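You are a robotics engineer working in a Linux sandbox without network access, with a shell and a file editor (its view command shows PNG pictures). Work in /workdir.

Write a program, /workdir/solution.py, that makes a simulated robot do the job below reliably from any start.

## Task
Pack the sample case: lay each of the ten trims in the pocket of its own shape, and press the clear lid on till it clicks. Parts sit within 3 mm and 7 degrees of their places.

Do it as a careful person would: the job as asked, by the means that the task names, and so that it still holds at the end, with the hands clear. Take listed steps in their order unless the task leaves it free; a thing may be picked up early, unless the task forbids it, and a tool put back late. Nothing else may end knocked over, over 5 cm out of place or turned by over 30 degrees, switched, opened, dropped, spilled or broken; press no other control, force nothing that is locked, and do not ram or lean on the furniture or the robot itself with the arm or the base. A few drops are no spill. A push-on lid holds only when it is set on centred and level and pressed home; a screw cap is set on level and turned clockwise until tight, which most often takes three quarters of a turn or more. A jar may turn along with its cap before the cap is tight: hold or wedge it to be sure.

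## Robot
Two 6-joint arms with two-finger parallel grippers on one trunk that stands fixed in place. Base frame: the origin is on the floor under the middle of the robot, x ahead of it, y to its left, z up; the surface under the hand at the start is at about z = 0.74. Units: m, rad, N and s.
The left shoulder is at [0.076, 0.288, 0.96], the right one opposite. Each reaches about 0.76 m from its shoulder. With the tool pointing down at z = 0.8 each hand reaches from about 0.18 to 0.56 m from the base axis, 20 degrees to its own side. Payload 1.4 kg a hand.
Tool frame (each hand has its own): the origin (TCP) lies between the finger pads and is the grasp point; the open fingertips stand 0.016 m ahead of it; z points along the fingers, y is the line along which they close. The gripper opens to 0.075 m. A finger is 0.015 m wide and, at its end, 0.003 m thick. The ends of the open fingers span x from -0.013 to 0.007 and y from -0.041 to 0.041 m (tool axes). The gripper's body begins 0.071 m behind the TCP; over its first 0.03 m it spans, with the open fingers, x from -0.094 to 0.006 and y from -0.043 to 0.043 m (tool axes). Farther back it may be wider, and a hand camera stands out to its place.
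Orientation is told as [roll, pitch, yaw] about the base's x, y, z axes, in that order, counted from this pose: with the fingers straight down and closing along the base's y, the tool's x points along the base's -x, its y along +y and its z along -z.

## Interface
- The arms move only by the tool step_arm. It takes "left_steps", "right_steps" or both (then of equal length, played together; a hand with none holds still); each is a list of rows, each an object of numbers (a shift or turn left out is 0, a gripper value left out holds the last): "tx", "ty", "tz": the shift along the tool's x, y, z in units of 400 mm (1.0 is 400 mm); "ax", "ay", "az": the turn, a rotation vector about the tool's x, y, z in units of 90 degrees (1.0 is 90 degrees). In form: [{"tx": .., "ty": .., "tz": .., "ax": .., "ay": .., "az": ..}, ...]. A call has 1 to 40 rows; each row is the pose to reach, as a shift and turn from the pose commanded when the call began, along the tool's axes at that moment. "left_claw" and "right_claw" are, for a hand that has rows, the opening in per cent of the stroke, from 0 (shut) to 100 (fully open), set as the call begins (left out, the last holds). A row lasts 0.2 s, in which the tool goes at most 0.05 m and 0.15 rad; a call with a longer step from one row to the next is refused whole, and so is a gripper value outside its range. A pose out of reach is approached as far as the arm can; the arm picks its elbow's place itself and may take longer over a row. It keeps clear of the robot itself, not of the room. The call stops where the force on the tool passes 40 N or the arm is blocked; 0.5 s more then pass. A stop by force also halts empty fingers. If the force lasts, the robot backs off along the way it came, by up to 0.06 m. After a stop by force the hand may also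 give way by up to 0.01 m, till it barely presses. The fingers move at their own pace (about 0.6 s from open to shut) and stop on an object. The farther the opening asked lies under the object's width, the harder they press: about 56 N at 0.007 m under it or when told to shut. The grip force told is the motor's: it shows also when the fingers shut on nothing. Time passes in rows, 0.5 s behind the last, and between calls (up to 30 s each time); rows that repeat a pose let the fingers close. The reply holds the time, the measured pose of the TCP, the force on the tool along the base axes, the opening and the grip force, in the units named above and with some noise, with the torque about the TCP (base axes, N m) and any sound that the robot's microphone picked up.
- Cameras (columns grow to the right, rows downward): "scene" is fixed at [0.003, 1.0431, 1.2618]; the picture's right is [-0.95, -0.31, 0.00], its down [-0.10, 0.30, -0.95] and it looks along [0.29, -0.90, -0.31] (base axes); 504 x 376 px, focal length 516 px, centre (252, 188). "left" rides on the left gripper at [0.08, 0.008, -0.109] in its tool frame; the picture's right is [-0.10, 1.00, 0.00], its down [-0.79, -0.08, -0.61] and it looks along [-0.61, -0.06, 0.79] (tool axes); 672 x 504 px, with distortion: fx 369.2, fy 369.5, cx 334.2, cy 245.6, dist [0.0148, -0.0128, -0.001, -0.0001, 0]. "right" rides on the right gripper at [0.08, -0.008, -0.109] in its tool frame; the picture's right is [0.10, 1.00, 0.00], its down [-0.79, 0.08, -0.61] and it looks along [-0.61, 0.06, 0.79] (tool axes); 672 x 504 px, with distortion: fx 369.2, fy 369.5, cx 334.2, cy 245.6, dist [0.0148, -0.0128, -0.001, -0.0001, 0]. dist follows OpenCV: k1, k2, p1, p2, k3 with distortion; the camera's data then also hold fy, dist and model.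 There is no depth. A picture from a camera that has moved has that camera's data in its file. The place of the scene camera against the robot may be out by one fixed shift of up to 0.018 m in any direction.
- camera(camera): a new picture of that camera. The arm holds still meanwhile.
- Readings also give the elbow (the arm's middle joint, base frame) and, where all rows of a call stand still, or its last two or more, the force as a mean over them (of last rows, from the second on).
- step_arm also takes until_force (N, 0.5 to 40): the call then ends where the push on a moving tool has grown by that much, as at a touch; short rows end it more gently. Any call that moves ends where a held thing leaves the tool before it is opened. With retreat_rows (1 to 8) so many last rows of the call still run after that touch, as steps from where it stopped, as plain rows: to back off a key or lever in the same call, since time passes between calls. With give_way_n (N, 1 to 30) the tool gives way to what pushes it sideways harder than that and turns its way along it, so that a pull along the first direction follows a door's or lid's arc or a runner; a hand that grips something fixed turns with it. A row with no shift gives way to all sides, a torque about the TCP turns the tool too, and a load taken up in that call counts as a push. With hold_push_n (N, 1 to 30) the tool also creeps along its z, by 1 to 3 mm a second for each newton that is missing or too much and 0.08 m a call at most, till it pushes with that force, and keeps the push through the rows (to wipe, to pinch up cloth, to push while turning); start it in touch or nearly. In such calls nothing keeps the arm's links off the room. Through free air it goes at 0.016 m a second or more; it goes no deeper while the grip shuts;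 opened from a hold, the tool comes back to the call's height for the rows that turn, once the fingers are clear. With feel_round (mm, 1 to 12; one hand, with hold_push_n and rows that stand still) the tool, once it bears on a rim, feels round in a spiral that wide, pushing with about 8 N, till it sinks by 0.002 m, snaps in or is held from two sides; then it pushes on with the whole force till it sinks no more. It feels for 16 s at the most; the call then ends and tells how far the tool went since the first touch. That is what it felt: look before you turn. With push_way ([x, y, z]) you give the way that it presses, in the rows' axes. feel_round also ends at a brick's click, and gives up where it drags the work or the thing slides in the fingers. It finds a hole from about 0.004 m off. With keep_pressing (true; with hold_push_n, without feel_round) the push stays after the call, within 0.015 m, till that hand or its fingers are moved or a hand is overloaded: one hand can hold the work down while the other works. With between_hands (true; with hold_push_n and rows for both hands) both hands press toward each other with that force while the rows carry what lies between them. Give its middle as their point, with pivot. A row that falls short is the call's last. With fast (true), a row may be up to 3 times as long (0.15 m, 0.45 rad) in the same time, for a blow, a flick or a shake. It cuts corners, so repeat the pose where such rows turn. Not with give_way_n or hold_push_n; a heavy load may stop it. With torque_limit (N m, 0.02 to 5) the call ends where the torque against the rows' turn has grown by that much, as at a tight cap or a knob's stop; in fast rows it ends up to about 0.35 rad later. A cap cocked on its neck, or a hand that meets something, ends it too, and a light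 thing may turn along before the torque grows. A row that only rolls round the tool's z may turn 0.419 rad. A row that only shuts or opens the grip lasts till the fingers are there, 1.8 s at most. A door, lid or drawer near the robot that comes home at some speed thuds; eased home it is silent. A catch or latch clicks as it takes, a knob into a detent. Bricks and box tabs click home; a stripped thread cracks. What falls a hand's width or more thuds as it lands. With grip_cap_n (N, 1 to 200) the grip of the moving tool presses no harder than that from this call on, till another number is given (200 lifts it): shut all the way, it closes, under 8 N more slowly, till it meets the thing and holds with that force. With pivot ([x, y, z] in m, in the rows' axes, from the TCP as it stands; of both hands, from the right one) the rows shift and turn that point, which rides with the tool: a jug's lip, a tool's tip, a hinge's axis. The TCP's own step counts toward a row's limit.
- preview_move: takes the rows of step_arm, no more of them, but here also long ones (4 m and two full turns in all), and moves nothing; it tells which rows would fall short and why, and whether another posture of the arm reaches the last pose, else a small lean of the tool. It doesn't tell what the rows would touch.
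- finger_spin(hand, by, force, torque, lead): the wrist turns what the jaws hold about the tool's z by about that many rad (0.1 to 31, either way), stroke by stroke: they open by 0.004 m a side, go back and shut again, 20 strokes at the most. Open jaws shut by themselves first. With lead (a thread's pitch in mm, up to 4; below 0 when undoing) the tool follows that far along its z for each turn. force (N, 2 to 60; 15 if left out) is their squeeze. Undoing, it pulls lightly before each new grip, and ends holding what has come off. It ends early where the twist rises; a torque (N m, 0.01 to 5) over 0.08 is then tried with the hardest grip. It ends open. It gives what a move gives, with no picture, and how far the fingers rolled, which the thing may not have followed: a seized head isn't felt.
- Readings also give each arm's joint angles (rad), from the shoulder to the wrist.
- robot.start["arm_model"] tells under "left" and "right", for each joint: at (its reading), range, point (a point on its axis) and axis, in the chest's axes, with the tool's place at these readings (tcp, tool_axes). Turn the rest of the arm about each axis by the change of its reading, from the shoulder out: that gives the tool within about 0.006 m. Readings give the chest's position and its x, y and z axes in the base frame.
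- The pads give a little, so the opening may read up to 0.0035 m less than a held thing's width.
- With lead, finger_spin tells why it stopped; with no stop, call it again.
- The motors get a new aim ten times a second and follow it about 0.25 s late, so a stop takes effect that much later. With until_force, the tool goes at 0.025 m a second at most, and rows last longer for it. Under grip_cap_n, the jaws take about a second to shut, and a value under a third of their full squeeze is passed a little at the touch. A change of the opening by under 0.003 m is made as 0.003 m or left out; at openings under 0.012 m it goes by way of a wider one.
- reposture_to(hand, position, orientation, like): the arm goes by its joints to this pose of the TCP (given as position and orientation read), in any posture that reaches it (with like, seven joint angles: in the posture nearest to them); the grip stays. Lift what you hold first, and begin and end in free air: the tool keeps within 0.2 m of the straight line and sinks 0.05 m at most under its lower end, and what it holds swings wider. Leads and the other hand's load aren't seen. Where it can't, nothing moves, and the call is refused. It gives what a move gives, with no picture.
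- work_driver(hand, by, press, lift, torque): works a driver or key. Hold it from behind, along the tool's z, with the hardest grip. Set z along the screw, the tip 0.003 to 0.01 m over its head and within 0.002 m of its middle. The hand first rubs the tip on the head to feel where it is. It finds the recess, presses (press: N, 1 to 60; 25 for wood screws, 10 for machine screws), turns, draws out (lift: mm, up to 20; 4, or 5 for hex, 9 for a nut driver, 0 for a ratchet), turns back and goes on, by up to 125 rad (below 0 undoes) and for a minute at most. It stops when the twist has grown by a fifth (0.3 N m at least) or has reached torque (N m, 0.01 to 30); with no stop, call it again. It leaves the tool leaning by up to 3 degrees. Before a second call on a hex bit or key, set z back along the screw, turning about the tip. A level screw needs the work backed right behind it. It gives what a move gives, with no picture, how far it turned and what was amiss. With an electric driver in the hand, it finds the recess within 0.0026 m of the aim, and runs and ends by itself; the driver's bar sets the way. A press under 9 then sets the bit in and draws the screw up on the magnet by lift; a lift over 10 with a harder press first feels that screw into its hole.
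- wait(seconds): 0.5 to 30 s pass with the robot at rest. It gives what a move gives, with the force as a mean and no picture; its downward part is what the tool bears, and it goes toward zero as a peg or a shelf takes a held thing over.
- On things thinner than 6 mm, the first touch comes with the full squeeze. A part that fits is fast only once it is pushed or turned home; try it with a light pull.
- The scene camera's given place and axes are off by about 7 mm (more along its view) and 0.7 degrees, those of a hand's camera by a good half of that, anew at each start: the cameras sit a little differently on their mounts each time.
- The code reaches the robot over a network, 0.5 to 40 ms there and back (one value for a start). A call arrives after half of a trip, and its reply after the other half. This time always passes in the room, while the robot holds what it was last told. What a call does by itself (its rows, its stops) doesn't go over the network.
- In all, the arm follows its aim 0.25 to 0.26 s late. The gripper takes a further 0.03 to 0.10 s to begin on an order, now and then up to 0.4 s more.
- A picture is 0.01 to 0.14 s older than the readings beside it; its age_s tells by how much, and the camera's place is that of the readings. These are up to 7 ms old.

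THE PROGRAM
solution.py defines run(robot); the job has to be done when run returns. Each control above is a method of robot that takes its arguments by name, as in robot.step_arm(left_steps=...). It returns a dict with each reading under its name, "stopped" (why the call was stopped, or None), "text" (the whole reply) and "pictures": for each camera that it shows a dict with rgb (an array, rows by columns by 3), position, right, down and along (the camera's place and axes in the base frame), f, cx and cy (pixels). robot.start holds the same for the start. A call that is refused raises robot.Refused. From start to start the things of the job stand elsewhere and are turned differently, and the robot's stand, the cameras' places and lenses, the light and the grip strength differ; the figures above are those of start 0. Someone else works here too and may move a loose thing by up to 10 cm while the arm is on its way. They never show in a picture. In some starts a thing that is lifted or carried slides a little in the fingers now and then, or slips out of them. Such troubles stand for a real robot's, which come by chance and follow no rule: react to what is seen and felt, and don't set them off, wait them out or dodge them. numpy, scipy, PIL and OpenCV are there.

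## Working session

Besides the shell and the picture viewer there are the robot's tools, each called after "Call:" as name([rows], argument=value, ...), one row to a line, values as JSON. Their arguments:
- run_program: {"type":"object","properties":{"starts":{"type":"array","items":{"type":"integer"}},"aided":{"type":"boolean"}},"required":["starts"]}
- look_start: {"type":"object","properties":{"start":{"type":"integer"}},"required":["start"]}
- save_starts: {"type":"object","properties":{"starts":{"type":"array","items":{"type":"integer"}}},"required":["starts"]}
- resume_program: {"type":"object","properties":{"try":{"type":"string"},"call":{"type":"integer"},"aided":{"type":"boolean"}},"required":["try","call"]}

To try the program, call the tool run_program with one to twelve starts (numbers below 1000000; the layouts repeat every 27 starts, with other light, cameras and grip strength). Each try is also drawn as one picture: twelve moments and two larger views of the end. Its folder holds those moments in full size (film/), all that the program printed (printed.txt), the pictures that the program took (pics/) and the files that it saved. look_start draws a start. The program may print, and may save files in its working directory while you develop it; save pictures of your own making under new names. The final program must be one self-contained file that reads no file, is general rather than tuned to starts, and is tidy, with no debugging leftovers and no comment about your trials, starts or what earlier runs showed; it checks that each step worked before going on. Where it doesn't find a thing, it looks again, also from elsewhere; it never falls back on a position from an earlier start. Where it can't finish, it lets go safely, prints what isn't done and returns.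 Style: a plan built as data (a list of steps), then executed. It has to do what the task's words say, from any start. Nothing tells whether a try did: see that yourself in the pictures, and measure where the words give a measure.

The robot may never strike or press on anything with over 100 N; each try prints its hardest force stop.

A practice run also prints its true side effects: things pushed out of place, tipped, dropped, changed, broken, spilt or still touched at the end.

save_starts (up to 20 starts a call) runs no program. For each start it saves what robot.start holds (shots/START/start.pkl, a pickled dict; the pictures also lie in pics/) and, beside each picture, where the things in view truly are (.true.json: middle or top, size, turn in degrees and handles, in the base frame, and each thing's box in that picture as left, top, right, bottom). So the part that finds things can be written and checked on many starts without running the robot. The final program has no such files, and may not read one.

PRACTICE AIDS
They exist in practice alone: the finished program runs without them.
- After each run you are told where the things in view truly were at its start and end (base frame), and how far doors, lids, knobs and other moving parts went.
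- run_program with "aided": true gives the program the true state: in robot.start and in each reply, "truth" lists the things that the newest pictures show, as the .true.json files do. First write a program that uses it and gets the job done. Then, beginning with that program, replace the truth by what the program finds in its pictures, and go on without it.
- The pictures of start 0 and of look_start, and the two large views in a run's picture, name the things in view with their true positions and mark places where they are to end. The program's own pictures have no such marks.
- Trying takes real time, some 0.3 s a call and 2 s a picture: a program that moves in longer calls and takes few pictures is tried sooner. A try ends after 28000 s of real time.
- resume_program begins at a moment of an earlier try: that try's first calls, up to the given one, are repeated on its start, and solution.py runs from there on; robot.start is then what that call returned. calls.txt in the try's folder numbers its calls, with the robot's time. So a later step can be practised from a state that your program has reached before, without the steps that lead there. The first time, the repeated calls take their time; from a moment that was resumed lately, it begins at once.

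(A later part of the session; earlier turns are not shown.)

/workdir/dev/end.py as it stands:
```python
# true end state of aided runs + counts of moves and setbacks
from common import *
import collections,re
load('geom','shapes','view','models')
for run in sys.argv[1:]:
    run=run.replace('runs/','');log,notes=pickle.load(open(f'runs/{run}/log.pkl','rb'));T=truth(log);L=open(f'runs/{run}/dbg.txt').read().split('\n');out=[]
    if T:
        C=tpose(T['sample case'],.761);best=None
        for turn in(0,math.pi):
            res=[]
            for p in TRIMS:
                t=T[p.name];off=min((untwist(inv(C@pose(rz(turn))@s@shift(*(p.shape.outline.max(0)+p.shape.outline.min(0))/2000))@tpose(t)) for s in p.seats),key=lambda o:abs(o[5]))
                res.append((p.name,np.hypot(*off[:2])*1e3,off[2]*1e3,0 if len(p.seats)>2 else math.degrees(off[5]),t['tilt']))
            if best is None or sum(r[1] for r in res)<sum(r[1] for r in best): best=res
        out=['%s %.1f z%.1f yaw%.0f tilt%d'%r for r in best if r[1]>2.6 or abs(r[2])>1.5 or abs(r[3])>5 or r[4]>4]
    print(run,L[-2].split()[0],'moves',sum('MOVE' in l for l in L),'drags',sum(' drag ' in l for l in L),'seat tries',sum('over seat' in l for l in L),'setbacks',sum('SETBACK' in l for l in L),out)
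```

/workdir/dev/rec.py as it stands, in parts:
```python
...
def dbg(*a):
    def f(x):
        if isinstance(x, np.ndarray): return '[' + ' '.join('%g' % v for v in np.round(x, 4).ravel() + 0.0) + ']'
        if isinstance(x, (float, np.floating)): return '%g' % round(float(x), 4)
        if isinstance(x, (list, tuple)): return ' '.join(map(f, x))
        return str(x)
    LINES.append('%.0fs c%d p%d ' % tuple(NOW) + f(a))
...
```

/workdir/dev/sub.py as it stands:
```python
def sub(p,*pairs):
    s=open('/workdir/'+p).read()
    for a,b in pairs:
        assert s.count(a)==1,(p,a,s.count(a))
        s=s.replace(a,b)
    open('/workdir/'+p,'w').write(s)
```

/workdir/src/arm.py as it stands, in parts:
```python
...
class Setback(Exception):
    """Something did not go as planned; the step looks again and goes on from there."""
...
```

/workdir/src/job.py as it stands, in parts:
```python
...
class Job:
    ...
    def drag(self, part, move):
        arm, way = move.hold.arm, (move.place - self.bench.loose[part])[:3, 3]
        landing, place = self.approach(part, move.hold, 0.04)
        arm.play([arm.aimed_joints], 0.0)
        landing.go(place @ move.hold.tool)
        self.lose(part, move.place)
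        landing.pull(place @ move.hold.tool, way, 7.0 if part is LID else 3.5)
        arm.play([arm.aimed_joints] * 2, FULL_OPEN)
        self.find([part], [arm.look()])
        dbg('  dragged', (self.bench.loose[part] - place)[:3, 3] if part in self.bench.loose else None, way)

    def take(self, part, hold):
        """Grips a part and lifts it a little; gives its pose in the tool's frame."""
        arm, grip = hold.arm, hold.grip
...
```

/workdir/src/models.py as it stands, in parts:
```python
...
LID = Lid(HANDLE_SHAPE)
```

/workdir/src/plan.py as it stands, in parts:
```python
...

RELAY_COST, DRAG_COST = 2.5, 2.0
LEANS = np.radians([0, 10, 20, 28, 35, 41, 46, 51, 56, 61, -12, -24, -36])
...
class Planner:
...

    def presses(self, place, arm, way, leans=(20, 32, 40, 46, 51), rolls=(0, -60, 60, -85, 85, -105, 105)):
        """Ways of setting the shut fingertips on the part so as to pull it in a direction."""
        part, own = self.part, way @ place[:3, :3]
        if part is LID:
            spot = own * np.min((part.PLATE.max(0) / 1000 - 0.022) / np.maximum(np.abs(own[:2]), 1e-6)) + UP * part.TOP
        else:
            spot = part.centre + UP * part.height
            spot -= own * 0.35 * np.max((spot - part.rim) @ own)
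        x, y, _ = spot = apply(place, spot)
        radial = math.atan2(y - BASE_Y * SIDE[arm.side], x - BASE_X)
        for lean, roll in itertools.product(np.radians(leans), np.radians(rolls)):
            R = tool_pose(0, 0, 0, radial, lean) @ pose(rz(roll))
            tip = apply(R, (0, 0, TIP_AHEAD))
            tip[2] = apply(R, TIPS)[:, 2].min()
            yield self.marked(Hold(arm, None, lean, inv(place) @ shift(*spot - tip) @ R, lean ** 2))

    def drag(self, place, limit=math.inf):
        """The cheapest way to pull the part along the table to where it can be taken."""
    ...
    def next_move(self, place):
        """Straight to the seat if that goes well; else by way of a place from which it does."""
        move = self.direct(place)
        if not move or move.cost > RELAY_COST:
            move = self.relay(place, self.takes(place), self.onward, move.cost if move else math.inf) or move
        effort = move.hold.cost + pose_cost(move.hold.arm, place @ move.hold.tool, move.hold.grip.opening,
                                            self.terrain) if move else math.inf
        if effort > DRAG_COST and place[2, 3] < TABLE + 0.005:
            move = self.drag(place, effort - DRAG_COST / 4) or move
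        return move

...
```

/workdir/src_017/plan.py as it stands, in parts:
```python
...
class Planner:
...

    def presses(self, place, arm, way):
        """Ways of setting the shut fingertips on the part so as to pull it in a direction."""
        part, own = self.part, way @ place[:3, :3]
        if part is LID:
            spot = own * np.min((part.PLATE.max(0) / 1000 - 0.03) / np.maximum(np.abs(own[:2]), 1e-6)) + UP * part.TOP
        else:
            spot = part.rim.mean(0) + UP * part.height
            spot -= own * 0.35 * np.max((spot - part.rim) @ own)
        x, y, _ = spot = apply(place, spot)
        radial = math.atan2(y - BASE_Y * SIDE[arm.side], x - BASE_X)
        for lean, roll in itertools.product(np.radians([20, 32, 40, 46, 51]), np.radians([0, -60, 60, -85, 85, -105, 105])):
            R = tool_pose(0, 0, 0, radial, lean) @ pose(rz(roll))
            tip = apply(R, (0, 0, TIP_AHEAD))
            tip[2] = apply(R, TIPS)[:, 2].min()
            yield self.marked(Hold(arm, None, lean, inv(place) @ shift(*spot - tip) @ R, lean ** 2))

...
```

```bash
cd /workdir && cat src/shapes.py | sed -n 30,85p; PYTHONPATH=$PYTHONPATH:dev python - <<'EOF'
from sub import sub
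sub('src/plan.py',
 ("RELAY_COST, DRAG_COST = 2.5, 2.0","RELAY_COST, DRAG_COST = 2.5, 5.5"),
 ("def presses(self, place, arm, way, leans=(20, 32, 40, 46, 51), rolls=(0, -60, 60, -85, 85, -105, 105)):","def presses(self, place, arm, way):"),
 ("""        for lean, roll in itertools.product(np.radians(leans), np.radians(rolls)):
""","""        rolls = (0, -25, 25) if part is LID else (0, -60, 60, -85, 85, -105, 105)
        for lean, roll in itertools.product(np.radians([20, 32, 40, 46, 51, 56]), np.radians(rolls)):
"""),
 ("move = self.drag(place, effort - DRAG_COST / 4) or move","move = self.drag(place, effort - 0.5) or move"))
sub('src/job.py',
 ("7.0 if part is LID else 3.5","10.0 if part is LID else 3.5"),
 ("""        dbg('  dragged', (self.bench.loose[part] - place)[:3, 3] if part in self.bench.loose else None, way)
""","""        dbg('  dragged', (self.bench.loose[part] - place)[:3, 3] if part in self.bench.loose else None, way)
        if part in self.bench.loose and (self.bench.loose[part] - place)[:3, 3] @ way < 0.3 * way @ way:
            raise Setback(f"the {part.name} did not follow the fingertips")
"""))
EOF
dev/build.sh; cd /workdir; (OMP_NUM_THREADS=1 python dev/lay.py 7 3 11 & OMP_NUM_THREADS=1 python dev/lay.py 1 13 24 15; wait)
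```

```text
    return np.c_[x + r * np.cos(a), y + r * np.sin(a)]


def ellipse(x, y, w, h):
    return arc(0, 0, 0.5, 0, 350, 36) * (w, h) + (x, y)


def arch(r, foot, corner):
    return np.r_[arc(0, -3, r, 0, 180, 19), arc(corner - r, foot + corner, corner, 180, 270, 5),
                 arc(r - corner, foot + corner, corner, 270, 360, 5)]


def hook_outline():
    return np.r_[arc(0, 13, 10, -66.4, 246.4, 31), [(-4, -12)], arc(-14, -14, 2, 90, 180, 5),
                 arc(-14, -22, 2, 180, 270, 5), arc(14, -22, 2, 270, 360, 5), arc(14, -14, 2, 0, 90, 5), [(4, -12)]]


@dataclass
class Shape:
    name: str
    pocket: tuple       # its place on the insert
    height: float
    tint: tuple         # against the insert's: log brightness, red over green, blue over green
    outline: np.ndarray
    holes: list
    grips: tuple        # direction of the closing line in degrees, and a point on it
    turns: tuple = (0,)     # the turns in degrees that leave it the same
    alike: tuple = ()       # and those that leave it nearly the same


TRIM_SHAPES = [
    Shape("strap buckle", (-100, 31), 12, (-1.1, 0.0, 0.07), mirrored([(15, -24), (17, -8), (17, 6), (12, 24)], 2),
          [slot(0, -18.5, 23, 4), slot(0, 18.5, 18, 4), slot(11.25, -0.5, 4.5, 13, 1.5), slot(-11.25, -0.5, 4.5, 13, 1.5)],
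          ((0, (0, -1)), (90, (0, 0)))),
    Shape("round ring", (-50, 31), 10, (-0.47, -0.86, 0.04), ellipse(0, 0, 34, 34), [ellipse(0, 0, 22, 22)],
          tuple((turn, (0, 0)) for turn in range(0, 180, 15)), tuple(range(0, 360, 15))),
    Shape("wedge cord lock", (0, 31), 13, (-0.52, -0.43, 0.67), mirrored([(13.5, -18), (7, 18)], 3),
          [ellipse(0, -6, 10, 10), slot(0, 9, 5, 8)], ((90, (0, 0)), (0, (0, -3)))),
    Shape("strap slider", (50, 31), 10, (0.19, -0.04, 0.06), slot(0, 0, 33, 24, 3),
          [slot(0, 5, 25, 6), slot(0, -5, 25, 6)], ((90, (0, 0)), (0, (0, 0))), (0, 180)),
    Shape("triangle ring", (100, 31), 10, (-0.26, 0.14, -0.98), mirrored([(20, -14), (0, 22)], 4.5),
          [mirrored([(11.55, -9), (0, 11.8)], 1.5)], ((90, (0, 1.6)), (29, (-3.1, -3.6)), (151, (3.1, -3.6))),
          alike=(119, 241)),
    Shape("oval cord lock", (-100, -31), 13, (-0.67, 1.06, -0.03), ellipse(0, 0, 32, 19),
          [ellipse(6.5, 0, 6.5, 6.5), ellipse(-6.5, 0, 6.5, 6.5)], ((90, (0, 0)), (0, (0, 0))), (0, 180)),
    Shape("strap hook", (-50, -31), 10, (-0.36, 0.39, 0.73), hook_outline(), [slot(0, -18, 25, 5), ellipse(0, 13, 11, 11)],
          ((90, (0, -0.5)), (0, (0, -1)))),
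    Shape("half-round ring", (0, -31), 10, (-0.47, 0.56, -0.76), arch(17, -14, 2), [arch(12, -9, 1.5)],
          ((90, (0, 0)), (0, (0, -6)))),
    Shape("ladder lock", (50, -31), 10, (-0.15, -0.04, 0.12), mirrored([(16.5, -19), (16.5, 12), (8, 21)], 2),
          [slot(0, y, 25, 5) for y in (-12.5, -3.5, 5.5)], ((0, (0, 0)), (90, (0, 1)))),
    Shape("bell cord end", (100, -31), 14, (-0.61, -0.84, -0.46), mirrored([(10, -12), (9, 2), (4.5, 12)], 2),
          [ellipse(0, 5, 5, 5)], ((0, (0, -4)), (90, (0, 0)))),
]
HANDLE_SHAPE = Shape("lid", (0, 0), 48, (-0.97, -0.05, 0.17), slot(0, 0, 70, 16, 3), [],
                     ((90, (0, 0)), (0, (0, 0))), (0, 180))
built
1 r-12 l-12 r-12 r10 l0 r10 l10 r20 l28 r41r0 r61r0  [] 22s
13 r-24 r0 r0 r0 l0 r10 r20 r-12 l20 r51r0 r56r0  [] 17s
7 r0 l-12 r0 r10r0 l28 l20 r20r0 l28 r35 r46r0 l51l28  [] 40s
3 l-12 l28 r20 r10 l0 r10 l0 l20 r35 l35 l61l0  [] 12s
24 l-12 l20 l0 l0 l-12 l0 r28 r28r10 l41l0 r51l28 l51l10  [] 20s
11 l0 r0 r10 l0 r20 l-12l0 r28 r51r10 l46l35 l56l35r0 r35  [] 23s
15 l-12 l0 l0 r10 l0 l0 r28 l20 l51l0 r51r28 l51l10  [] 19s
```

Call:
run_program(starts=[7,3,11,24,1,13], aided=true)

```text
start 7: the program ran to its end; ended at 2177 s after 1500 calls; force stops 9, the hardest at 40 N; side effects: none; picture: runs/020_start7/film.png
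truly, at the start (base frame, m): sample case middle [0.406, -0.023, 0.75], turned -84.0 degrees; strap buckle middle [0.575, 0.179, 0.746], turned 69.0 degrees; round ring middle [0.7, -0.26, 0.745], turned -73.0 degrees; wedge cord lock middle [0.54, -0.247, 0.746], turned 63.0 degrees; strap slider middle [0.659, -0.192, 0.745], turned 86.0 degrees; triangle ring middle [0.359, -0.202, 0.745], turned -79.0 degrees; oval cord lock middle [0.591, 0.267, 0.746], turned 93.0 degrees; strap hook middle [0.551, -0.095, 0.745], turned 80.0 degrees; half-round ring middle [0.557, 0.043, 0.745], turned 2.0 degrees; ladder lock middle [0.437, -0.216, 0.745], turned -11.0 degrees; bell cord end middle [0.407, 0.217, 0.747], turned -33.0 degrees; sample case lid middle [0.749, 0.087, 0.764], turned -96.0 degrees; drum hood middle [0.385, -0.337, 0.75], turned -90.0 degrees; toggle spring middle [0.38, 0.436, 0.753], turned -90.0 degrees; toggle spring middle [0.38, 0.472, 0.753], turned -90.0 degrees; toggle spring middle [0.38, 0.508, 0.753], turned -90.0 degrees
truly, at the end (base frame, m): sample case middle [0.406, -0.023, 0.75], turned -84.0 degrees; strap buckle middle [0.427, 0.08, 0.762], turned -83.0 degrees; round ring middle [0.432, 0.029, 0.761], turned -60.0 degrees; wedge cord lock middle [0.437, -0.019, 0.762], turned -84.0 degrees; strap slider middle [0.443, -0.068, 0.761], turned 96.0 degrees; triangle ring middle [0.449, -0.119, 0.761], turned -83.0 degrees; oval cord lock middle [0.364, 0.074, 0.762], turned 94.0 degrees; strap hook middle [0.369, 0.023, 0.761], turned -84.0 degrees; half-round ring middle [0.375, -0.026, 0.761], turned -83.0 degrees; ladder lock middle [0.383, -0.076, 0.761], turned -84.0 degrees; bell cord end middle [0.385, -0.125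, 0.763], turned -87.0 degrees; sample case lid middle [0.751, 0.091, 0.764], turned -97.0 degrees; rotor middle [0.358, -0.501, 0.747], turned -70.0 degrees; small thumb nut middle [0.358, -0.565, 0.747], turned -90.0 degrees; floor disc middle [0.352, -0.423, 0.745], turned -90.0 degrees; green toggle button middle [0.376, 0.349, 0.759], turned -90.0 degrees
lay the wedge cord lock in its pocket: the wedge cord lock was not gripped
press the lid on: stopped in row 11 (left hand): the force on the tool passed its limit at 40 N (the readings are from after the stop); the commanded pose is now the measured one
press the lid on: stopped in row 15 (left hand): the force on the tool passed its limit at 40 N (the readings are from after the stop); the commanded pose is now the measured one
press the lid on: stopped in row 11 (left hand): the force on the tool passed its limit at 40 N (the readings are from after the stop); the commanded pose is now the measured one
press the lid on: stopped in row 11 (left hand): the force on the tool passed its limit at 40 N (the readings are from after the stop); the commanded pose is now the measured one
press the lid on: stopped in row 11 (left hand): the force on the tool passed its limit at 40 N (the readings are from after the stop); the commanded pose is now the measured one
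press the lid on: stopped in row 12 (left hand): the force on the tool passed its limit at 40 N (the readings are from after the stop); the commanded pose is now the measured one
press the lid on: the lid took too many moves
press the lid on: stopped in row 15 (left hand): the force on the tool passed its limit at 40 N (the readings are from after the stop); the commanded pose is now the measured one
press the lid on: stopped in row 15 (left hand): the force on the tool passed its limit at 40 N (the readings are from after the stop); the commanded pose is now the measured one
press the lid on: stopped in row 11 (left hand): the force on the tool passed its limit at 40 N (the readings are from after the stop); the commanded pose is now the measured one
press the lid on: the lid is not where it was
press the lid on: the lid is not where it was
press the lid on: the lid is not where it was
not done: lid

start 3: the program ran to its end; ended at 713 s after 504 calls; force stops 0; side effects: none; picture: runs/020_start3/film.png
truly, at the start (base frame, m): sample case middle [0.404, 0.079, 0.75], turned -87.0 degrees; strap buckle middle [0.579, 0.252, 0.746], turned -147.0 degrees; round ring middle [0.334, -0.215, 0.745], turned 169.0 degrees; wedge cord lock middle [0.403, -0.215, 0.746], turned 16.0 degrees; strap slider middle [0.68, 0.192, 0.745], turned 178.0 degrees; triangle ring middle [0.421, -0.12, 0.745], turned -96.0 degrees; oval cord lock middle [0.307, 0.332, 0.746], turned 46.0 degrees; strap hook middle [0.632, -0.195, 0.745], turned -131.0 degrees; half-round ring middle [0.537, 0.146, 0.745], turned 149.0 degrees; ladder lock middle [0.501, -0.142, 0.745], turned -72.0 degrees; bell cord end middle [0.524, 0.262, 0.747], turned -164.0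 degrees; sample case lid middle [0.724, 0.041, 0.764], turned 12.0 degrees; drum hood middle [0.385, -0.287, 0.75], turned -90.0 degrees; red toggle button middle [0.376, 0.351, 0.759], turned -90.0 degrees; blue toggle button middle [0.424, 0.351, 0.759], turned -90.0 degrees; green toggle button middle [0.376, 0.399, 0.759], turned -90.0 degrees
truly, at the end (base frame, m): sample case middle [0.404, 0.079, 0.75], turned -87.0 degrees; strap buckle middle [0.429, 0.182, 0.762], turned -87.0 degrees; round ring middle [0.432, 0.131, 0.761], turned -60.0 degrees; wedge cord lock middle [0.434, 0.079, 0.762], turned -90.0 degrees; strap slider middle [0.437, 0.03, 0.761], turned 92.0 degrees; triangle ring middle [0.441, -0.018, 0.761], turned -88.0 degrees; oval cord lock middle [0.367, 0.176, 0.762], turned -87.0 degrees; strap hook middle [0.369, 0.126, 0.761], turned -87.0 degrees; half-round ring middle [0.372, 0.078, 0.761], turned -88.0 degrees; ladder lock middle [0.377, 0.027, 0.761], turned -87.0 degrees; bell cord end middle [0.378, -0.023, 0.763], turned -87.0 degrees; sample case lid middle [0.404, 0.079, 0.776], turned 93.0 degrees; toggle spring middle [0.38, 0.486, 0.753], turned -90.0 degrees; toggle spring middle [0.38, 0.522, 0.753], turned -90.0 degrees; green toggle button middle [0.376, 0.399, 0.759], turned -90.0 degrees; small thumb nut middle [0.358, -0.515, 0.747], turned -90.0 degrees
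press the lid on: the lid is not where it was
the case is packed and closed

start 11: the program ran to its end; ended at 1050 s after 711 calls; force stops 0; side effects: none; picture: runs/020_start11/film.png
truly, at the start (base frame, m): sample case middle [0.419, -0.008, 0.75], turned -89.0 degrees; strap buckle middle [0.554, 0.209, 0.746], turned 141.0 degrees; round ring middle [0.547, -0.255, 0.745], turned -117.0 degrees; wedge cord lock middle [0.42, -0.185, 0.746], turned -156.0 degrees; strap slider middle [0.709, 0.067, 0.745], turned 95.0 degrees; triangle ring middle [0.358, -0.2, 0.745], turned -74.0 degrees; oval cord lock middle [0.512, 0.327, 0.746], turned 109.0 degrees; strap hook middle [0.61, -0.21, 0.745], turned 152.0 degrees; half-round ring middle [0.346, 0.21, 0.745], turned -86.0 degrees; ladder lock middle [0.732, -0.222, 0.745], turned -24.0 degrees; bell cord end middle [0.754, 0.084, 0.747], turned 64.0 degrees; sample case lid middle [0.588, -0.014, 0.764], turned -87.0 degrees; drum hood middle [0.385, -0.337, 0.75], turned -90.0 degrees; baffle ring middle [0.48, -0.36, 0.749], turned -90.0 degrees; red toggle button middle [0.376, 0.301, 0.759], turned -90.0 degrees; blue toggle button middle [0.424, 0.301, 0.759], turned -90.0 degrees
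truly, at the end (base frame, m): sample case middle [0.402, -0.004, 0.75], turned -83.0 degrees; strap buckle middle [0.392, 0.097, 0.767], turned -94.0 degrees; round ring middle [0.428, 0.05, 0.761], turned 84.0 degrees; wedge cord lock middle [0.432, -0.001, 0.762], turned -84.0 degrees; strap slider middle [0.438, -0.05, 0.761], turned 97.0 degrees; triangle ring middle [0.446, -0.101, 0.761], turned -83.0 degrees; oval cord lock middle [0.358, 0.092, 0.762], turned 97.0 degrees; strap hook middle [0.365, 0.042, 0.761], turned -84.0 degrees; half-round ring middle [0.372, -0.008, 0.761], turned -83.0 degrees; ladder lock middle [0.378, -0.058, 0.761], turned -83.0 degrees; bell cord end middle [0.382, -0.107, 0.763], turned -83.0 degrees; sample case lid middle [0.402, -0.004, 0.776], turned -83.0 degrees; rotor middle [0.358, -0.501, 0.747], turned -70.0 degrees; small thumb nut middle [0.358, -0.565, 0.747], turned -90.0 degrees; spring holder middle [0.38, 0.49, 0.744], turned -90.0 degrees; floor disc middle [0.352, -0.423, 0.745], turned -90.0 degrees
lay the oval cord lock in its pocket: the oval cord lock is not where it was
lay the strap slider in its pocket: the strap slider was not gripped
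lay the bell cord end in its pocket: the bell cord end did not follow the fingertips
press the lid on: the hand does not get down to the lid
press the lid on: the lid has moved
press the lid on: the case has moved
the case is packed and closed

start 24: the program ran to its end; ended at 1779 s after 1210 calls; force stops 0; side effects: none; picture: runs/020_start24/film.png
truly, at the start (base frame, m): sample case middle [0.406, 0.109, 0.75], turned -85.0 degrees; strap buckle middle [0.414, 0.291, 0.746], turned 67.0 degrees; round ring middle [0.256, 0.14, 0.745], turned 139.0 degrees; wedge cord lock middle [0.491, -0.093, 0.746], turned 110.0 degrees; strap slider middle [0.699, 0.303, 0.745], turned 121.0 degrees; triangle ring middle [0.279, -0.016, 0.745], turned 33.0 degrees; oval cord lock middle [0.398, 0.369, 0.746], turned 69.0 degrees; strap hook middle [0.713, -0.008, 0.745], turned -17.0 degrees; half-round ring middle [0.509, 0.381, 0.745], turned 25.0 degrees; ladder lock middle [0.562, -0.098, 0.745], turned 61.0 degrees; bell cord end middle [0.347, 0.312, 0.747], turned 168.0 degrees; sample case lid middle [0.702, 0.167, 0.764], turned 13.0 degrees; drum hood middle [0.335, -0.187, 0.75], turned -90.0 degrees; blue toggle button middle [0.374, 0.451, 0.759], turned -90.0 degrees; red toggle button middle [0.326, 0.451, 0.759], turned -90.0 degrees; floor disc middle [0.302, -0.273, 0.745], turned -90.0 degrees
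truly, at the end (base frame, m): sample case middle [0.404, 0.11, 0.75], turned -85.0 degrees; strap buckle middle [0.427, 0.212, 0.762], turned -86.0 degrees; round ring middle [0.431, 0.162, 0.761], turned 113.0 degrees; wedge cord lock middle [0.436, 0.112, 0.762], turned -89.0 degrees; strap slider middle [0.439, 0.063, 0.761], turned -86.0 degrees; triangle ring middle [0.445, 0.013, 0.761], turned -85.0 degrees; oval cord lock middle [0.365, 0.208, 0.762], turned -85.0 degrees; strap hook middle [0.368, 0.157, 0.761], turned -85.0 degrees; half-round ring middle [0.373, 0.108, 0.761], turned -85.0 degrees; ladder lock middle [0.378, 0.057, 0.761], turned -86.0 degrees; bell cord end middle [0.381, 0.007, 0.763], turned -86.0 degrees; sample case lid middle [0.419, 0.346, 0.764], turned -165.0 degrees; green toggle button middle [0.326, 0.499, 0.759], turned -90.0 degrees; red toggle button middle [0.326, 0.451, 0.759], turned -90.0 degrees; yellow toggle button middle [0.374, 0.499, 0.759], turned -90.0 degrees; blue toggle button middle [0.374, 0.451, 0.759], turned -90.0 degrees
lay the wedge cord lock in its pocket: the wedge cord lock is not where it was
press the lid on: the case is not where it was
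press the lid on: the case is not where it was
press the lid on: the case is not where it was
press the lid on: the case is not where it was
press the lid on: the lid does not go into its seat
press the lid on: the case is not where it was
press the lid on: the case is not where it was
press the lid on: the case is not where it was
press the lid on: the case is not where it was
press the lid on: the case is not where it was
press the lid on: the case is not where it was
press the lid on: the case is not where it was
press the lid on: the case is not where it was
press the lid on: the case is not where it was
not done: lid

start 1: the program ran to its end; ended at 1973 s after 1491 calls; force stops 0; side effects: none; picture: runs/020_start1/film.png
truly, at the start (base frame, m): sample case middle [0.377, 0.015, 0.75], turned -91.0 degrees; strap buckle middle [0.504, 0.153, 0.746], turned -158.0 degrees; round ring middle [0.321, -0.2, 0.745], turned -160.0 degrees; wedge cord lock middle [0.466, -0.182, 0.746], turned 111.0 degrees; strap slider middle [0.488, -0.002, 0.745], turned -109.0 degrees; triangle ring middle [0.251, -0.181, 0.745], turned 138.0 degrees; oval cord lock middle [0.245, 0.142, 0.746], turned 122.0 degrees; strap hook middle [0.514, -0.102, 0.745], turned -114.0 degrees; half-round ring middle [0.644, 0.193, 0.745], turned -92.0 degrees; ladder lock middle [0.683, -0.275, 0.745], turned -7.0 degrees; bell cord end middle [0.569, 0.261, 0.747], turned -81.0 degrees; sample case lid middle [0.706, -0.069, 0.764], turned 62.0 degrees; toggle spring middle [0.33, 0.436, 0.753], turned -90.0 degrees; toggle spring middle [0.33, 0.472, 0.753], turned -90.0 degrees; green toggle button middle [0.326, 0.349, 0.759], turned -90.0 degrees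; toggle spring middle [0.33, 0.508, 0.753], turned -90.0 degrees
truly, at the end (base frame, m): sample case middle [0.376, 0.014, 0.75], turned -91.0 degrees; strap buckle middle [0.469, 0.083, 0.753], turned 89.0 degrees; round ring middle [0.407, 0.064, 0.761], turned 41.0 degrees; wedge cord lock middle [0.408, 0.013, 0.762], turned -91.0 degrees; strap slider middle [0.407, -0.036, 0.761], turned -92.0 degrees; triangle ring middle [0.408, -0.085, 0.761], turned -91.0 degrees; oval cord lock middle [0.376, 0.097, 0.77], turned 52.0 degrees; strap hook middle [0.347, 0.066, 0.761], turned -92.0 degrees; half-round ring middle [0.345, 0.016, 0.761], turned -93.0 degrees; ladder lock middle [0.345, -0.034, 0.761], turned -91.0 degrees; bell cord end middle [0.344, -0.086, 0.763], turned -91.0 degrees; sample case lid middle [0.488, -0.212, 0.764], turned 22.0 degrees; toggle spring middle [0.33, 0.508, 0.753], turned -90.0 degrees; toggle spring middle [0.33, 0.472, 0.753], turned -90.0 degrees; toggle spring middle [0.33, 0.436, 0.753], turned -90.0 degrees; spring holder middle [0.33, 0.49, 0.744], turned -90.0 degrees
press the lid on: the case is not where it was
press the lid on: the case is not where it was
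press the lid on: not every trim is in its pocket
lay the strap buckle in its pocket: the strap buckle was not found
lay the oval cord lock in its pocket: the oval cord lock was not found
press the lid on: not every trim is in its pocket
lay the strap buckle in its pocket: the strap buckle was not found
lay the oval cord lock in its pocket: the oval cord lock was not found
press the lid on: not every trim is in its pocket
lay the strap buckle in its pocket: the strap buckle was not found
lay the oval cord lock in its pocket: the oval cord lock was not found
press the lid on: not every trim is in its pocket
lay the strap buckle in its pocket: the strap buckle was not found
lay the oval cord lock in its pocket: the oval cord lock was not found
press the lid on: not every trim is in its pocket
lay the strap buckle in its pocket: the strap buckle was not found
lay the oval cord lock in its pocket: the oval cord lock was not found
press the lid on: not every trim is in its pocket
not done: strap buckle, oval cord lock, lid

start 13: the program ran to its end; ended at 832 s after 585 calls; force stops 0; side effects: none; picture: runs/020_start13/film.png
truly, at the start (base frame, m): sample case middle [0.363, -0.091, 0.75], turned -93.0 degrees; strap buckle middle [0.479, 0.181, 0.746], turned -107.0 degrees; round ring middle [0.58, -0.282, 0.745], turned -74.0 degrees; wedge cord lock middle [0.263, -0.302, 0.746], turned 134.0 degrees; strap slider middle [0.436, -0.264, 0.745], turned -169.0 degrees; triangle ring middle [0.466, -0.317, 0.745], turned 152.0 degrees; oval cord lock middle [0.606, 0.194, 0.746], turned -95.0 degrees; strap hook middle [0.702, -0.203, 0.745], turned -56.0 degrees; half-round ring middle [0.503, -0.076, 0.745], turned 12.0 degrees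; ladder lock middle [0.591, -0.212, 0.745], turned -49.0 degrees; bell cord end middle [0.321, 0.14, 0.747], turned -6.0 degrees; sample case lid middle [0.668, -0.004, 0.764], turned 98.0 degrees; red toggle button middle [0.326, 0.251, 0.759], turned -90.0 degrees; blue toggle button middle [0.374, 0.251, 0.759], turned -90.0 degrees; drum hood middle [0.335, -0.387, 0.75], turned -90.0 degrees; button holder middle [0.35, 0.275, 0.745], turned -90.0 degrees
truly, at the end (base frame, m): sample case middle [0.363, -0.091, 0.75], turned -93.0 degrees; strap buckle middle [0.399, 0.007, 0.762], turned -93.0 degrees; round ring middle [0.396, -0.042, 0.761], turned -85.0 degrees; wedge cord lock middle [0.393, -0.093, 0.762], turned -93.0 degrees; strap slider middle [0.391, -0.143, 0.761], turned -92.0 degrees; triangle ring middle [0.391, -0.193, 0.761], turned -93.0 degrees; oval cord lock middle [0.337, 0.011, 0.762], turned 87.0 degrees; strap hook middle [0.333, -0.039, 0.761], turned -93.0 degrees; half-round ring middle [0.333, -0.089, 0.761], turned -93.0 degrees; ladder lock middle [0.33, -0.14, 0.761], turned -92.0 degrees; bell cord end middle [0.326, -0.19, 0.763], turned -93.0 degrees; sample case lid middle [0.363, -0.091, 0.776], turned -93.0 degrees; floor disc middle [0.302, -0.473, 0.745], turned -90.0 degrees; rotor middle [0.308, -0.551, 0.747], turned -70.0 degrees; small thumb nut middle [0.308, -0.615, 0.747], turned -90.0 degrees; drum hood middle [0.335, -0.387, 0.75], turned -90.0 degrees
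lay the strap hook in its pocket: the lid is not where it was
press the lid on: the hand does not get down to the lid
the case is packed and closed
```

```bash
cd /workdir; OMP_NUM_THREADS=1 python dev/end.py runs/020_start*; for s in 11 1; do echo == $s; awk '/MOVE lid/{f=1} f' runs/020_start$s/dbg.txt | grep -v "press 0\|sync" | cut -c1-170 | head -60; done
```

```text
020_start1 1965s moves 16 drags 0 seat tries 16 setbacks 2 ['strap buckle 67.5 z-16.0 yaw180 tilt164', 'oval cord lock 34.1 z5.0 yaw-37 tilt90']
020_start11 1038s moves 21 drags 2 seat tries 14 setbacks 6 ['strap buckle 28.7 z5.0 yaw-11 tilt180', 'strap slider 0.9 z0.0 yaw-0 tilt180']
020_start13 821s moves 17 drags 0 seat tries 11 setbacks 2 []
020_start24 1773s moves 29 drags 1 seat tries 21 setbacks 15 []
020_start3 703s moves 13 drags 0 seat tries 13 setbacks 1 []
020_start7 2169s moves 52 drags 37 seat tries 13 setbacks 13 []
== 11
872s c589 p122 MOVE lid right 35 0 firm direct 2.128
888s c597 p123   refit lid 0.96 0.96 0.72 [-3.4 0.8 -1.1 -3.2 0.1 -2.7]
892s c599 p123   landed [1.3 1.6 2.6] dq [0 4 -17 9 2 1] lag [6 21 25 -21 -18 -13]
892s c600 p124   refit lid 0.98 0.35 0.68 [0.9 1.1 -0.7 -1.2 1 1.5]
896s c602 p124   landed [4.9 -1.1 17.2] dq [-3 -30 -1 5 -12 3] lag [9 52 23 -25 -6 -15]
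901s c604 p124   landed [4.1 0.4 16.9] dq [-1 -30 -1 6 -6 3] lag [9 61 23 -28 -6 -17]
905s c606 p124   landed [5.6 2.1 16.4] dq [-1 -26 -3 -4 -3 3] lag [10 62 26 -22 -6 -18]
909s c608 p124   landed [5.6 -0.7 16.7] dq [-4 -25 -8 8 -5 3] lag [13 64 33 -32 -3 -19]
909s c608 p124 SETBACK the hand does not get down to the lid
909s c608 p124 FAILED press the lid on the hand does not get down to the lid
911s c610 p124 MOVE lid right 35 0 firm direct 4.0513
914s c613 p125   refit lid 0.96 0.96 0.77 [8.2 -10.9 0.4 -0.1 -0.7 -6.4]
914s c613 p125 SETBACK the lid has moved
914s c613 p125 FAILED press the lid on the lid has moved
918s c616 p126   case 1 309 [-0.9 1.2 0.4 3 -1.3 0]
923s c619 p127   case 1 254 [0 -1.5 -0.1 -1.4 -0.2 0.6]
928s c622 p128   case 1 221 [0.3 0.3 -0.1 0 -4.4 -0.8]
931s c625 p129   case 0.97 243 [-0.6 -0.3 0.1 -3.3 -1.3 -0.2]
948s c635 p130   case 0.97 238 [-0.1 0.6 0.5 -4 -2 3.2]
948s c635 p130   seated half-round ring 5 0.99 1 [1.4 0.3 0.4 3.8 -1.4 1.7] True
948s c635 p130   seated triangle ring 2 0.99 1 [1.2 -0.7 0.3 0 -1.6 5.4] True
948s c635 p130   seated wedge cord lock 5 0.96 1 [0.1 -1.3 0.2 0.5 -1 -16.6] True
948s c635 p130   seated oval cord lock 3 0.94 1 [-0.8 0.6 0.5 -4.1 3.9 -18] True
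948s c635 p130   seated round ring 4 0.96 0.93 [-0.3 -0.2 0.2 2.6 -2.8 0] True
948s c635 p130   seated strap buckle 3 0.91 0.92 [0 -0.9 0.3 -5.1 -5.9 4.8] True
948s c635 p130   seated strap hook 5 0.97 1 [0.4 -0.6 0.7 -1.6 -2.5 -2.5] True
948s c635 p130   seated ladder lock 5 0.95 1 [0.9 -0.9 0.5 0.1 -2.3 -3.2] True
948s c635 p130   seated strap slider 4 0.99 1 [0.2 -1.5 0.3 -6.2 0.4 -3.2] True
948s c635 p130   seated bell cord end 3 0.9 0.98 [0.2 -1.1 0.4 4.4 8.2 -0.2] True
948s c635 p130 MOVE lid right 35 0 firm direct 4.4304
966s c643 p131   refit lid 0.94 0.94 0.73 [0.8 -0.4 0.2 0.9 0.1 -0.1]
970s c645 p131   landed [-4.3 1 -7.9] dq [2 0 25 -13 7 -8] lag [7 34 -3 -10 -16 -8]
975s c647 p131   landed [-0.3 1 -1.5] dq [2 2 1 -4 -2 3] lag [5 32 0 -8 -13 -12]
975s c648 p132   refit lid 0.96 0.32 0.67 [-0.2 0.7 -0.3 0 0.7 0.5]
979s c650 p132   landed [0.3 2.6 3.7] dq [2 -3 -7 4 0 1] lag [4 36 8 -14 -14 -12]
983s c652 p132   landed [1 -1.9 -0.3] dq [-3 5 -9 7 -2 1] lag [8 29 13 -19 -12 -12]
984s c654 p132   gripped 0.0696 0.07 52.1
989s c659 p133   held 0.62 0 0.66 [0 0.4 0.7 -33.3 1.5 -5.5]
989s c659 p133   held again True 0.77 0.67 [0.1 -4.2 -2.3 -63.8 -0.6 -11.9]
989s c659 p133   case 0.93 158 [-2.9 -15.1 -1.2 -2.9 -8.6 92.1]
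989s c659 p133 SETBACK the case has moved
994s c662 p134   held 0.55 0.14 0.66 [0.6 0.1 -0.8 -20.8 1.1 -7.1]
994s c662 p134   held again True 0.79 0.68 [-0.1 -5.5 -2.9 -63.6 5.8 -11.5]
998s c664 p134   landed [-5.5 1.2 -8.3] dq [0 10 11 0 15 -1] lag [6 23 -2 -16 -28 -11]
1002s c666 p134   landed [-1.1 -0.4 0.8] dq [-1 0 -5 12 1 4] lag [7 25 5 -27 -23 -15]
1004s c671 p135   refit lid 0.98 0.98 0.7 [-3.7 1.2 0.3 -7.1 2.8 10.6]
1004s c671 p135 FAILED press the lid on the case has moved
1006s c673 p135 MOVE lid right 10 90 firm direct 0.2733
1011s c676 p136   refit lid 0.98 0.98 0.67 [1.4 0.2 -1.2 6.9 -1.8 0.3]
1015s c678 p136   landed [0.6 1.3 0] dq [2 0 0 -4 -1 3] lag [5 31 6 -12 -14 -14]
1015s c679 p137   refit lid 0.97 0.77 0.62 [-0.8 0.8 0.2 3.7 0.3 1.6]
1019s c681 p137   landed [1.2 0.1 0.6] dq [0 4 -10 4 -3 -4] lag [5 27 16 -16 -11 -10]
1020s c683 p137   gripped 0.0157 0.016 52.1
1026s c688 p138   held 0.82 0.53 0.42 [1.1 -0.1 1.4 -3.4 -5.6 -0.9]
1026s c688 p138   case 1 207 [-2.2 -1.6 0 -1.2 0.5 8.4]
1030s c690 p138   landed [-1.4 -0.3 -4.5] dq [1 8 4 -4 0 -3] lag [5 22 4 -10 -15 -9]
1030s c691 p139   held 0.87 0.61 0.42 [1.6 0.2 0.9 5.4 -8.1 -4]
1030s c691 p139   held again False 0.92 0.42 [0.9 -0.1 1.7 -1.9 -5.2 -1.8]
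1030s c691 p139   case 0.96 201 [-0.5 0 -0.4 -0.9 0 1.8]
1034s c693 p139   landed [0.2 0.8 0.8] dq [0 4 -12 11 1 2] lag [5 19 16 -21 -16 -11]
== 1
724s c500 p108 MOVE lid right 61 78 loose relay 7.7123
730s c503 p109   refit lid 0.89 0.46 0.72 [-1.2 2.8 -0.7 -0.2 1.8 2.8]
734s c505 p109   landed [2.7 1 7.3] dq [1 -6 -9 1 -3 1] lag [5 32 -11 -16 -12 -13]
738s c507 p109   landed [-0.3 -0.4 0.1] dq [-1 -2 2 2 -2 -2] lag [6 33 -14 -19 -10 -11]
738s c508 p110   refit lid 0.7 0 0.79 [0.7 1.1 -0.5 2.1 1.7 1.4]
742s c510 p110   landed [-3 0.3 -4.5] dq [0 2 8 4 1 -2] lag [6 30 -21 -21 -12 -10]
746s c512 p110   landed [-1.5 -0.3 -4] dq [-1 4 4 -1 2 3] lag [7 27 -21 -19 -14 -14]
750s c514 p110   landed [0.4 0.3 0.2] dq [-1 5 -10 6 4 1] lag [7 24 -9 -25 -17 -14]
751s c516 p110   gripped 0.0156 0.0188 50.8
756s c521 p111   held 0.52 0.04 0.74 [-0.1 0 0 -9.1 3.7 -24.3]
756s c521 p111   held again True 0.66 0.69 [1.2 2.5 0.1 -10.2 3.7 -90.4]
760s c523 p111   landed [-4.4 -2.2 -7.7] dq [-1 10 7 4 -6 2] lag [8 18 -24 -23 -7 -15]
764s c525 p111   landed [0.7 0.6 1.8] dq [1 -5 -4 9 0 -1] lag [7 25 -19 -31 -8 -14]
766s c530 p112   refit lid 0.85 0.07 0.73 [-1.8 -6.4 -1.3 7.6 4.7 -116.8]
766s c530 p112 MOVE lid right 10 90 firm direct 0.2201
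770s c533 p113   refit lid 0.98 0.98 0.67 [1 -1.7 0.8 -5.7 -3.1 -3.1]
774s c535 p113   landed [1.3 1 0.8] dq [-1 2 -7 0 6 3] lag [8 24 22 -20 -18 -16]
774s c536 p114   refit lid 0.97 0.83 0.62 [-0.9 0.6 -0.1 3 -0.4 1]
778s c538 p114   landed [0.4 0.2 0] dq [1 2 -5 3 -2 1] lag [7 22 25 -23 -15 -17]
779s c540 p114   gripped 0.0156 0.016 50.8
785s c545 p115   held 0.87 0.45 0.43 [-0.2 -0.1 0.4 0 -0.4 3.3]
785s c545 p115   case 0.98 205 [0.6 0.1 -0.7 -1.1 1.4 0.1]
789s c547 p115   landed [-1.5 -1.1 -5.2] dq [0 8 8 -8 0 -2] lag [6 17 10 -13 -13 -12]
789s c548 p116   held 0.89 0.57 0.43 [-0.3 -0.1 0.3 -1.1 1.4 4.5]
789s c548 p116   case 0.94 202 [-0.1 -0.1 -0.8 -2.7 0.6 1.4]
793s c550 p116   landed [-0.9 0.1 1.1] dq [1 -3 0 4 -1 2] lag [5 21 11 -18 -12 -14]
793s c551 p117   held 0.91 0.53 0.43 [-0.1 -0.1 0.3 -0.9 -1.5 4]
793s c551 p117   case 0.43 102 [0 -0.2 -0.6 0.1 -0.2 1.6]
793s c551 p117   case searched 0.45 85 [-115.2 -119.7 19.4 2.2 -10.3 -2342.9]
793s c551 p117 SETBACK the case is not where it was
799s c554 p118   held 0.86 0.42 0.43 [-0.3 0 0.4 2.7 0.5 4]
803s c556 p118   landed [-2.2 -0.5 -3.8] dq [-2 6 6 -3 3 2] lag [8 17 10 -16 -17 -15]
806s c558 p118   landed [0.6 0.5 1.6] dq [2 0 -7 8 -6 -3] lag [6 18 19 -24 -11 -12]
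809s c563 p119   refit lid 0.91 0.91 0.64 [0.2 0.1 -0.8 4 2.5 -5.2]
809s c563 p119 FAILED press the lid on the case is not where it was
826s c573 p120   case 0.95 286 [0.2 -1.3 0.8 0.2 -0.9 -2.8]
826s c573 p120 MOVE lid right 0 90 firm direct 0.0002
839s c581 p121   refit lid 0.98 0.98 0.65 [1.2 0.7 0 -2.6 -1.9 1.6]
843s c583 p121   landed [1.6 1.6 1.6] dq [1 -6 4 -8 3 1] lag [6 28 11 -10 11 -15]
843s c584 p122   refit lid 0.93 0.81 0.61 [-0.7 -0.2 0.1 2.8 -0.9 -0.5]
847s c586 p122   landed [-0.1 0.9 0.3] dq [2 4 -9 8 -2 -2] lag [5 23 21 -19 13 -13]
848s c588 p122   gripped 0.0156 0.016 51
855s c593 p123   held 0.88 0.56 0.38 [-0.3 0 0.5 1.6 2.1 3.4]
855s c593 p123   case 0.88 206 [1.6 0.7 -0.7 -0.7 0.2 1]
859s c595 p123   landed [-1.5 2 -3.6] dq [2 8 0 -6 5 -2] lag [4 16 15 -10 8 -12]
859s c596 p124   held 0.87 0.58 0.38 [-0.3 0 0.5 1 1.5 3.1]
859s c596 p124   case 0.85 201 [-1.1 0.2 -0.8 -1.3 0.3 2.8]
863s c598 p124   landed [6.7 2.6 12.4] dq [-4 -24 -8 -2 -10 -5] lag [9 41 23 -9 19 -8]
863s c599 p125   held 0.86 0.59 0.38 [-0.2 0 0.5 0.4 -1.7 3.6]
863s c599 p125   case 0.82 192 [0 -0.1 -1.3 -1.9 0 0.5]
863s c599 p125   over seat [3.9 -8.8 14.2 -33.2 -21.2 -10.1] tips 29.7 slack -28.1594
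867s c601 p125   landed [-1.4 -0.6 -1.4] dq [0 -2 9 -5 -1 -5] lag [4 19 5 -6 9 -7]
867s c602 p126   held 0.86 0.56 0.38 [-0.2 0 0.4 1.6 0.8 3.3]
867s c602 p126   case 0.87 207 [-0.1 0.3 -0.9 -1.2 0.3 -1]
871s c604 p126   landed [3.5 1.2 10] dq [-2 -14 -16 16 -8 -1] lag [6 32 26 -24 17 -9]
871s c605 p127   held 0.92 0.58 0.38 [-0.1 0 0.5 -0.1 -2.7 3.5]
871s c605 p127   case 0.7 164 [0.3 -0.1 -1.3 -1.8 0.4 -0.2]
871s c605 p127   over seat [-0.3 -2.6 11.2 -18.7 -7.8 -2.1] tips 29.7 slack -29.9082
875s c607 p127   landed [0 0.3 0.7] dq [0 -1 -1 2 -1 2] lag [5 19 12 -10 10 -12]
875s c608 p128   held 0.88 0.57 0.38 [-0.2 0 0.5 1.9 0 3]
```

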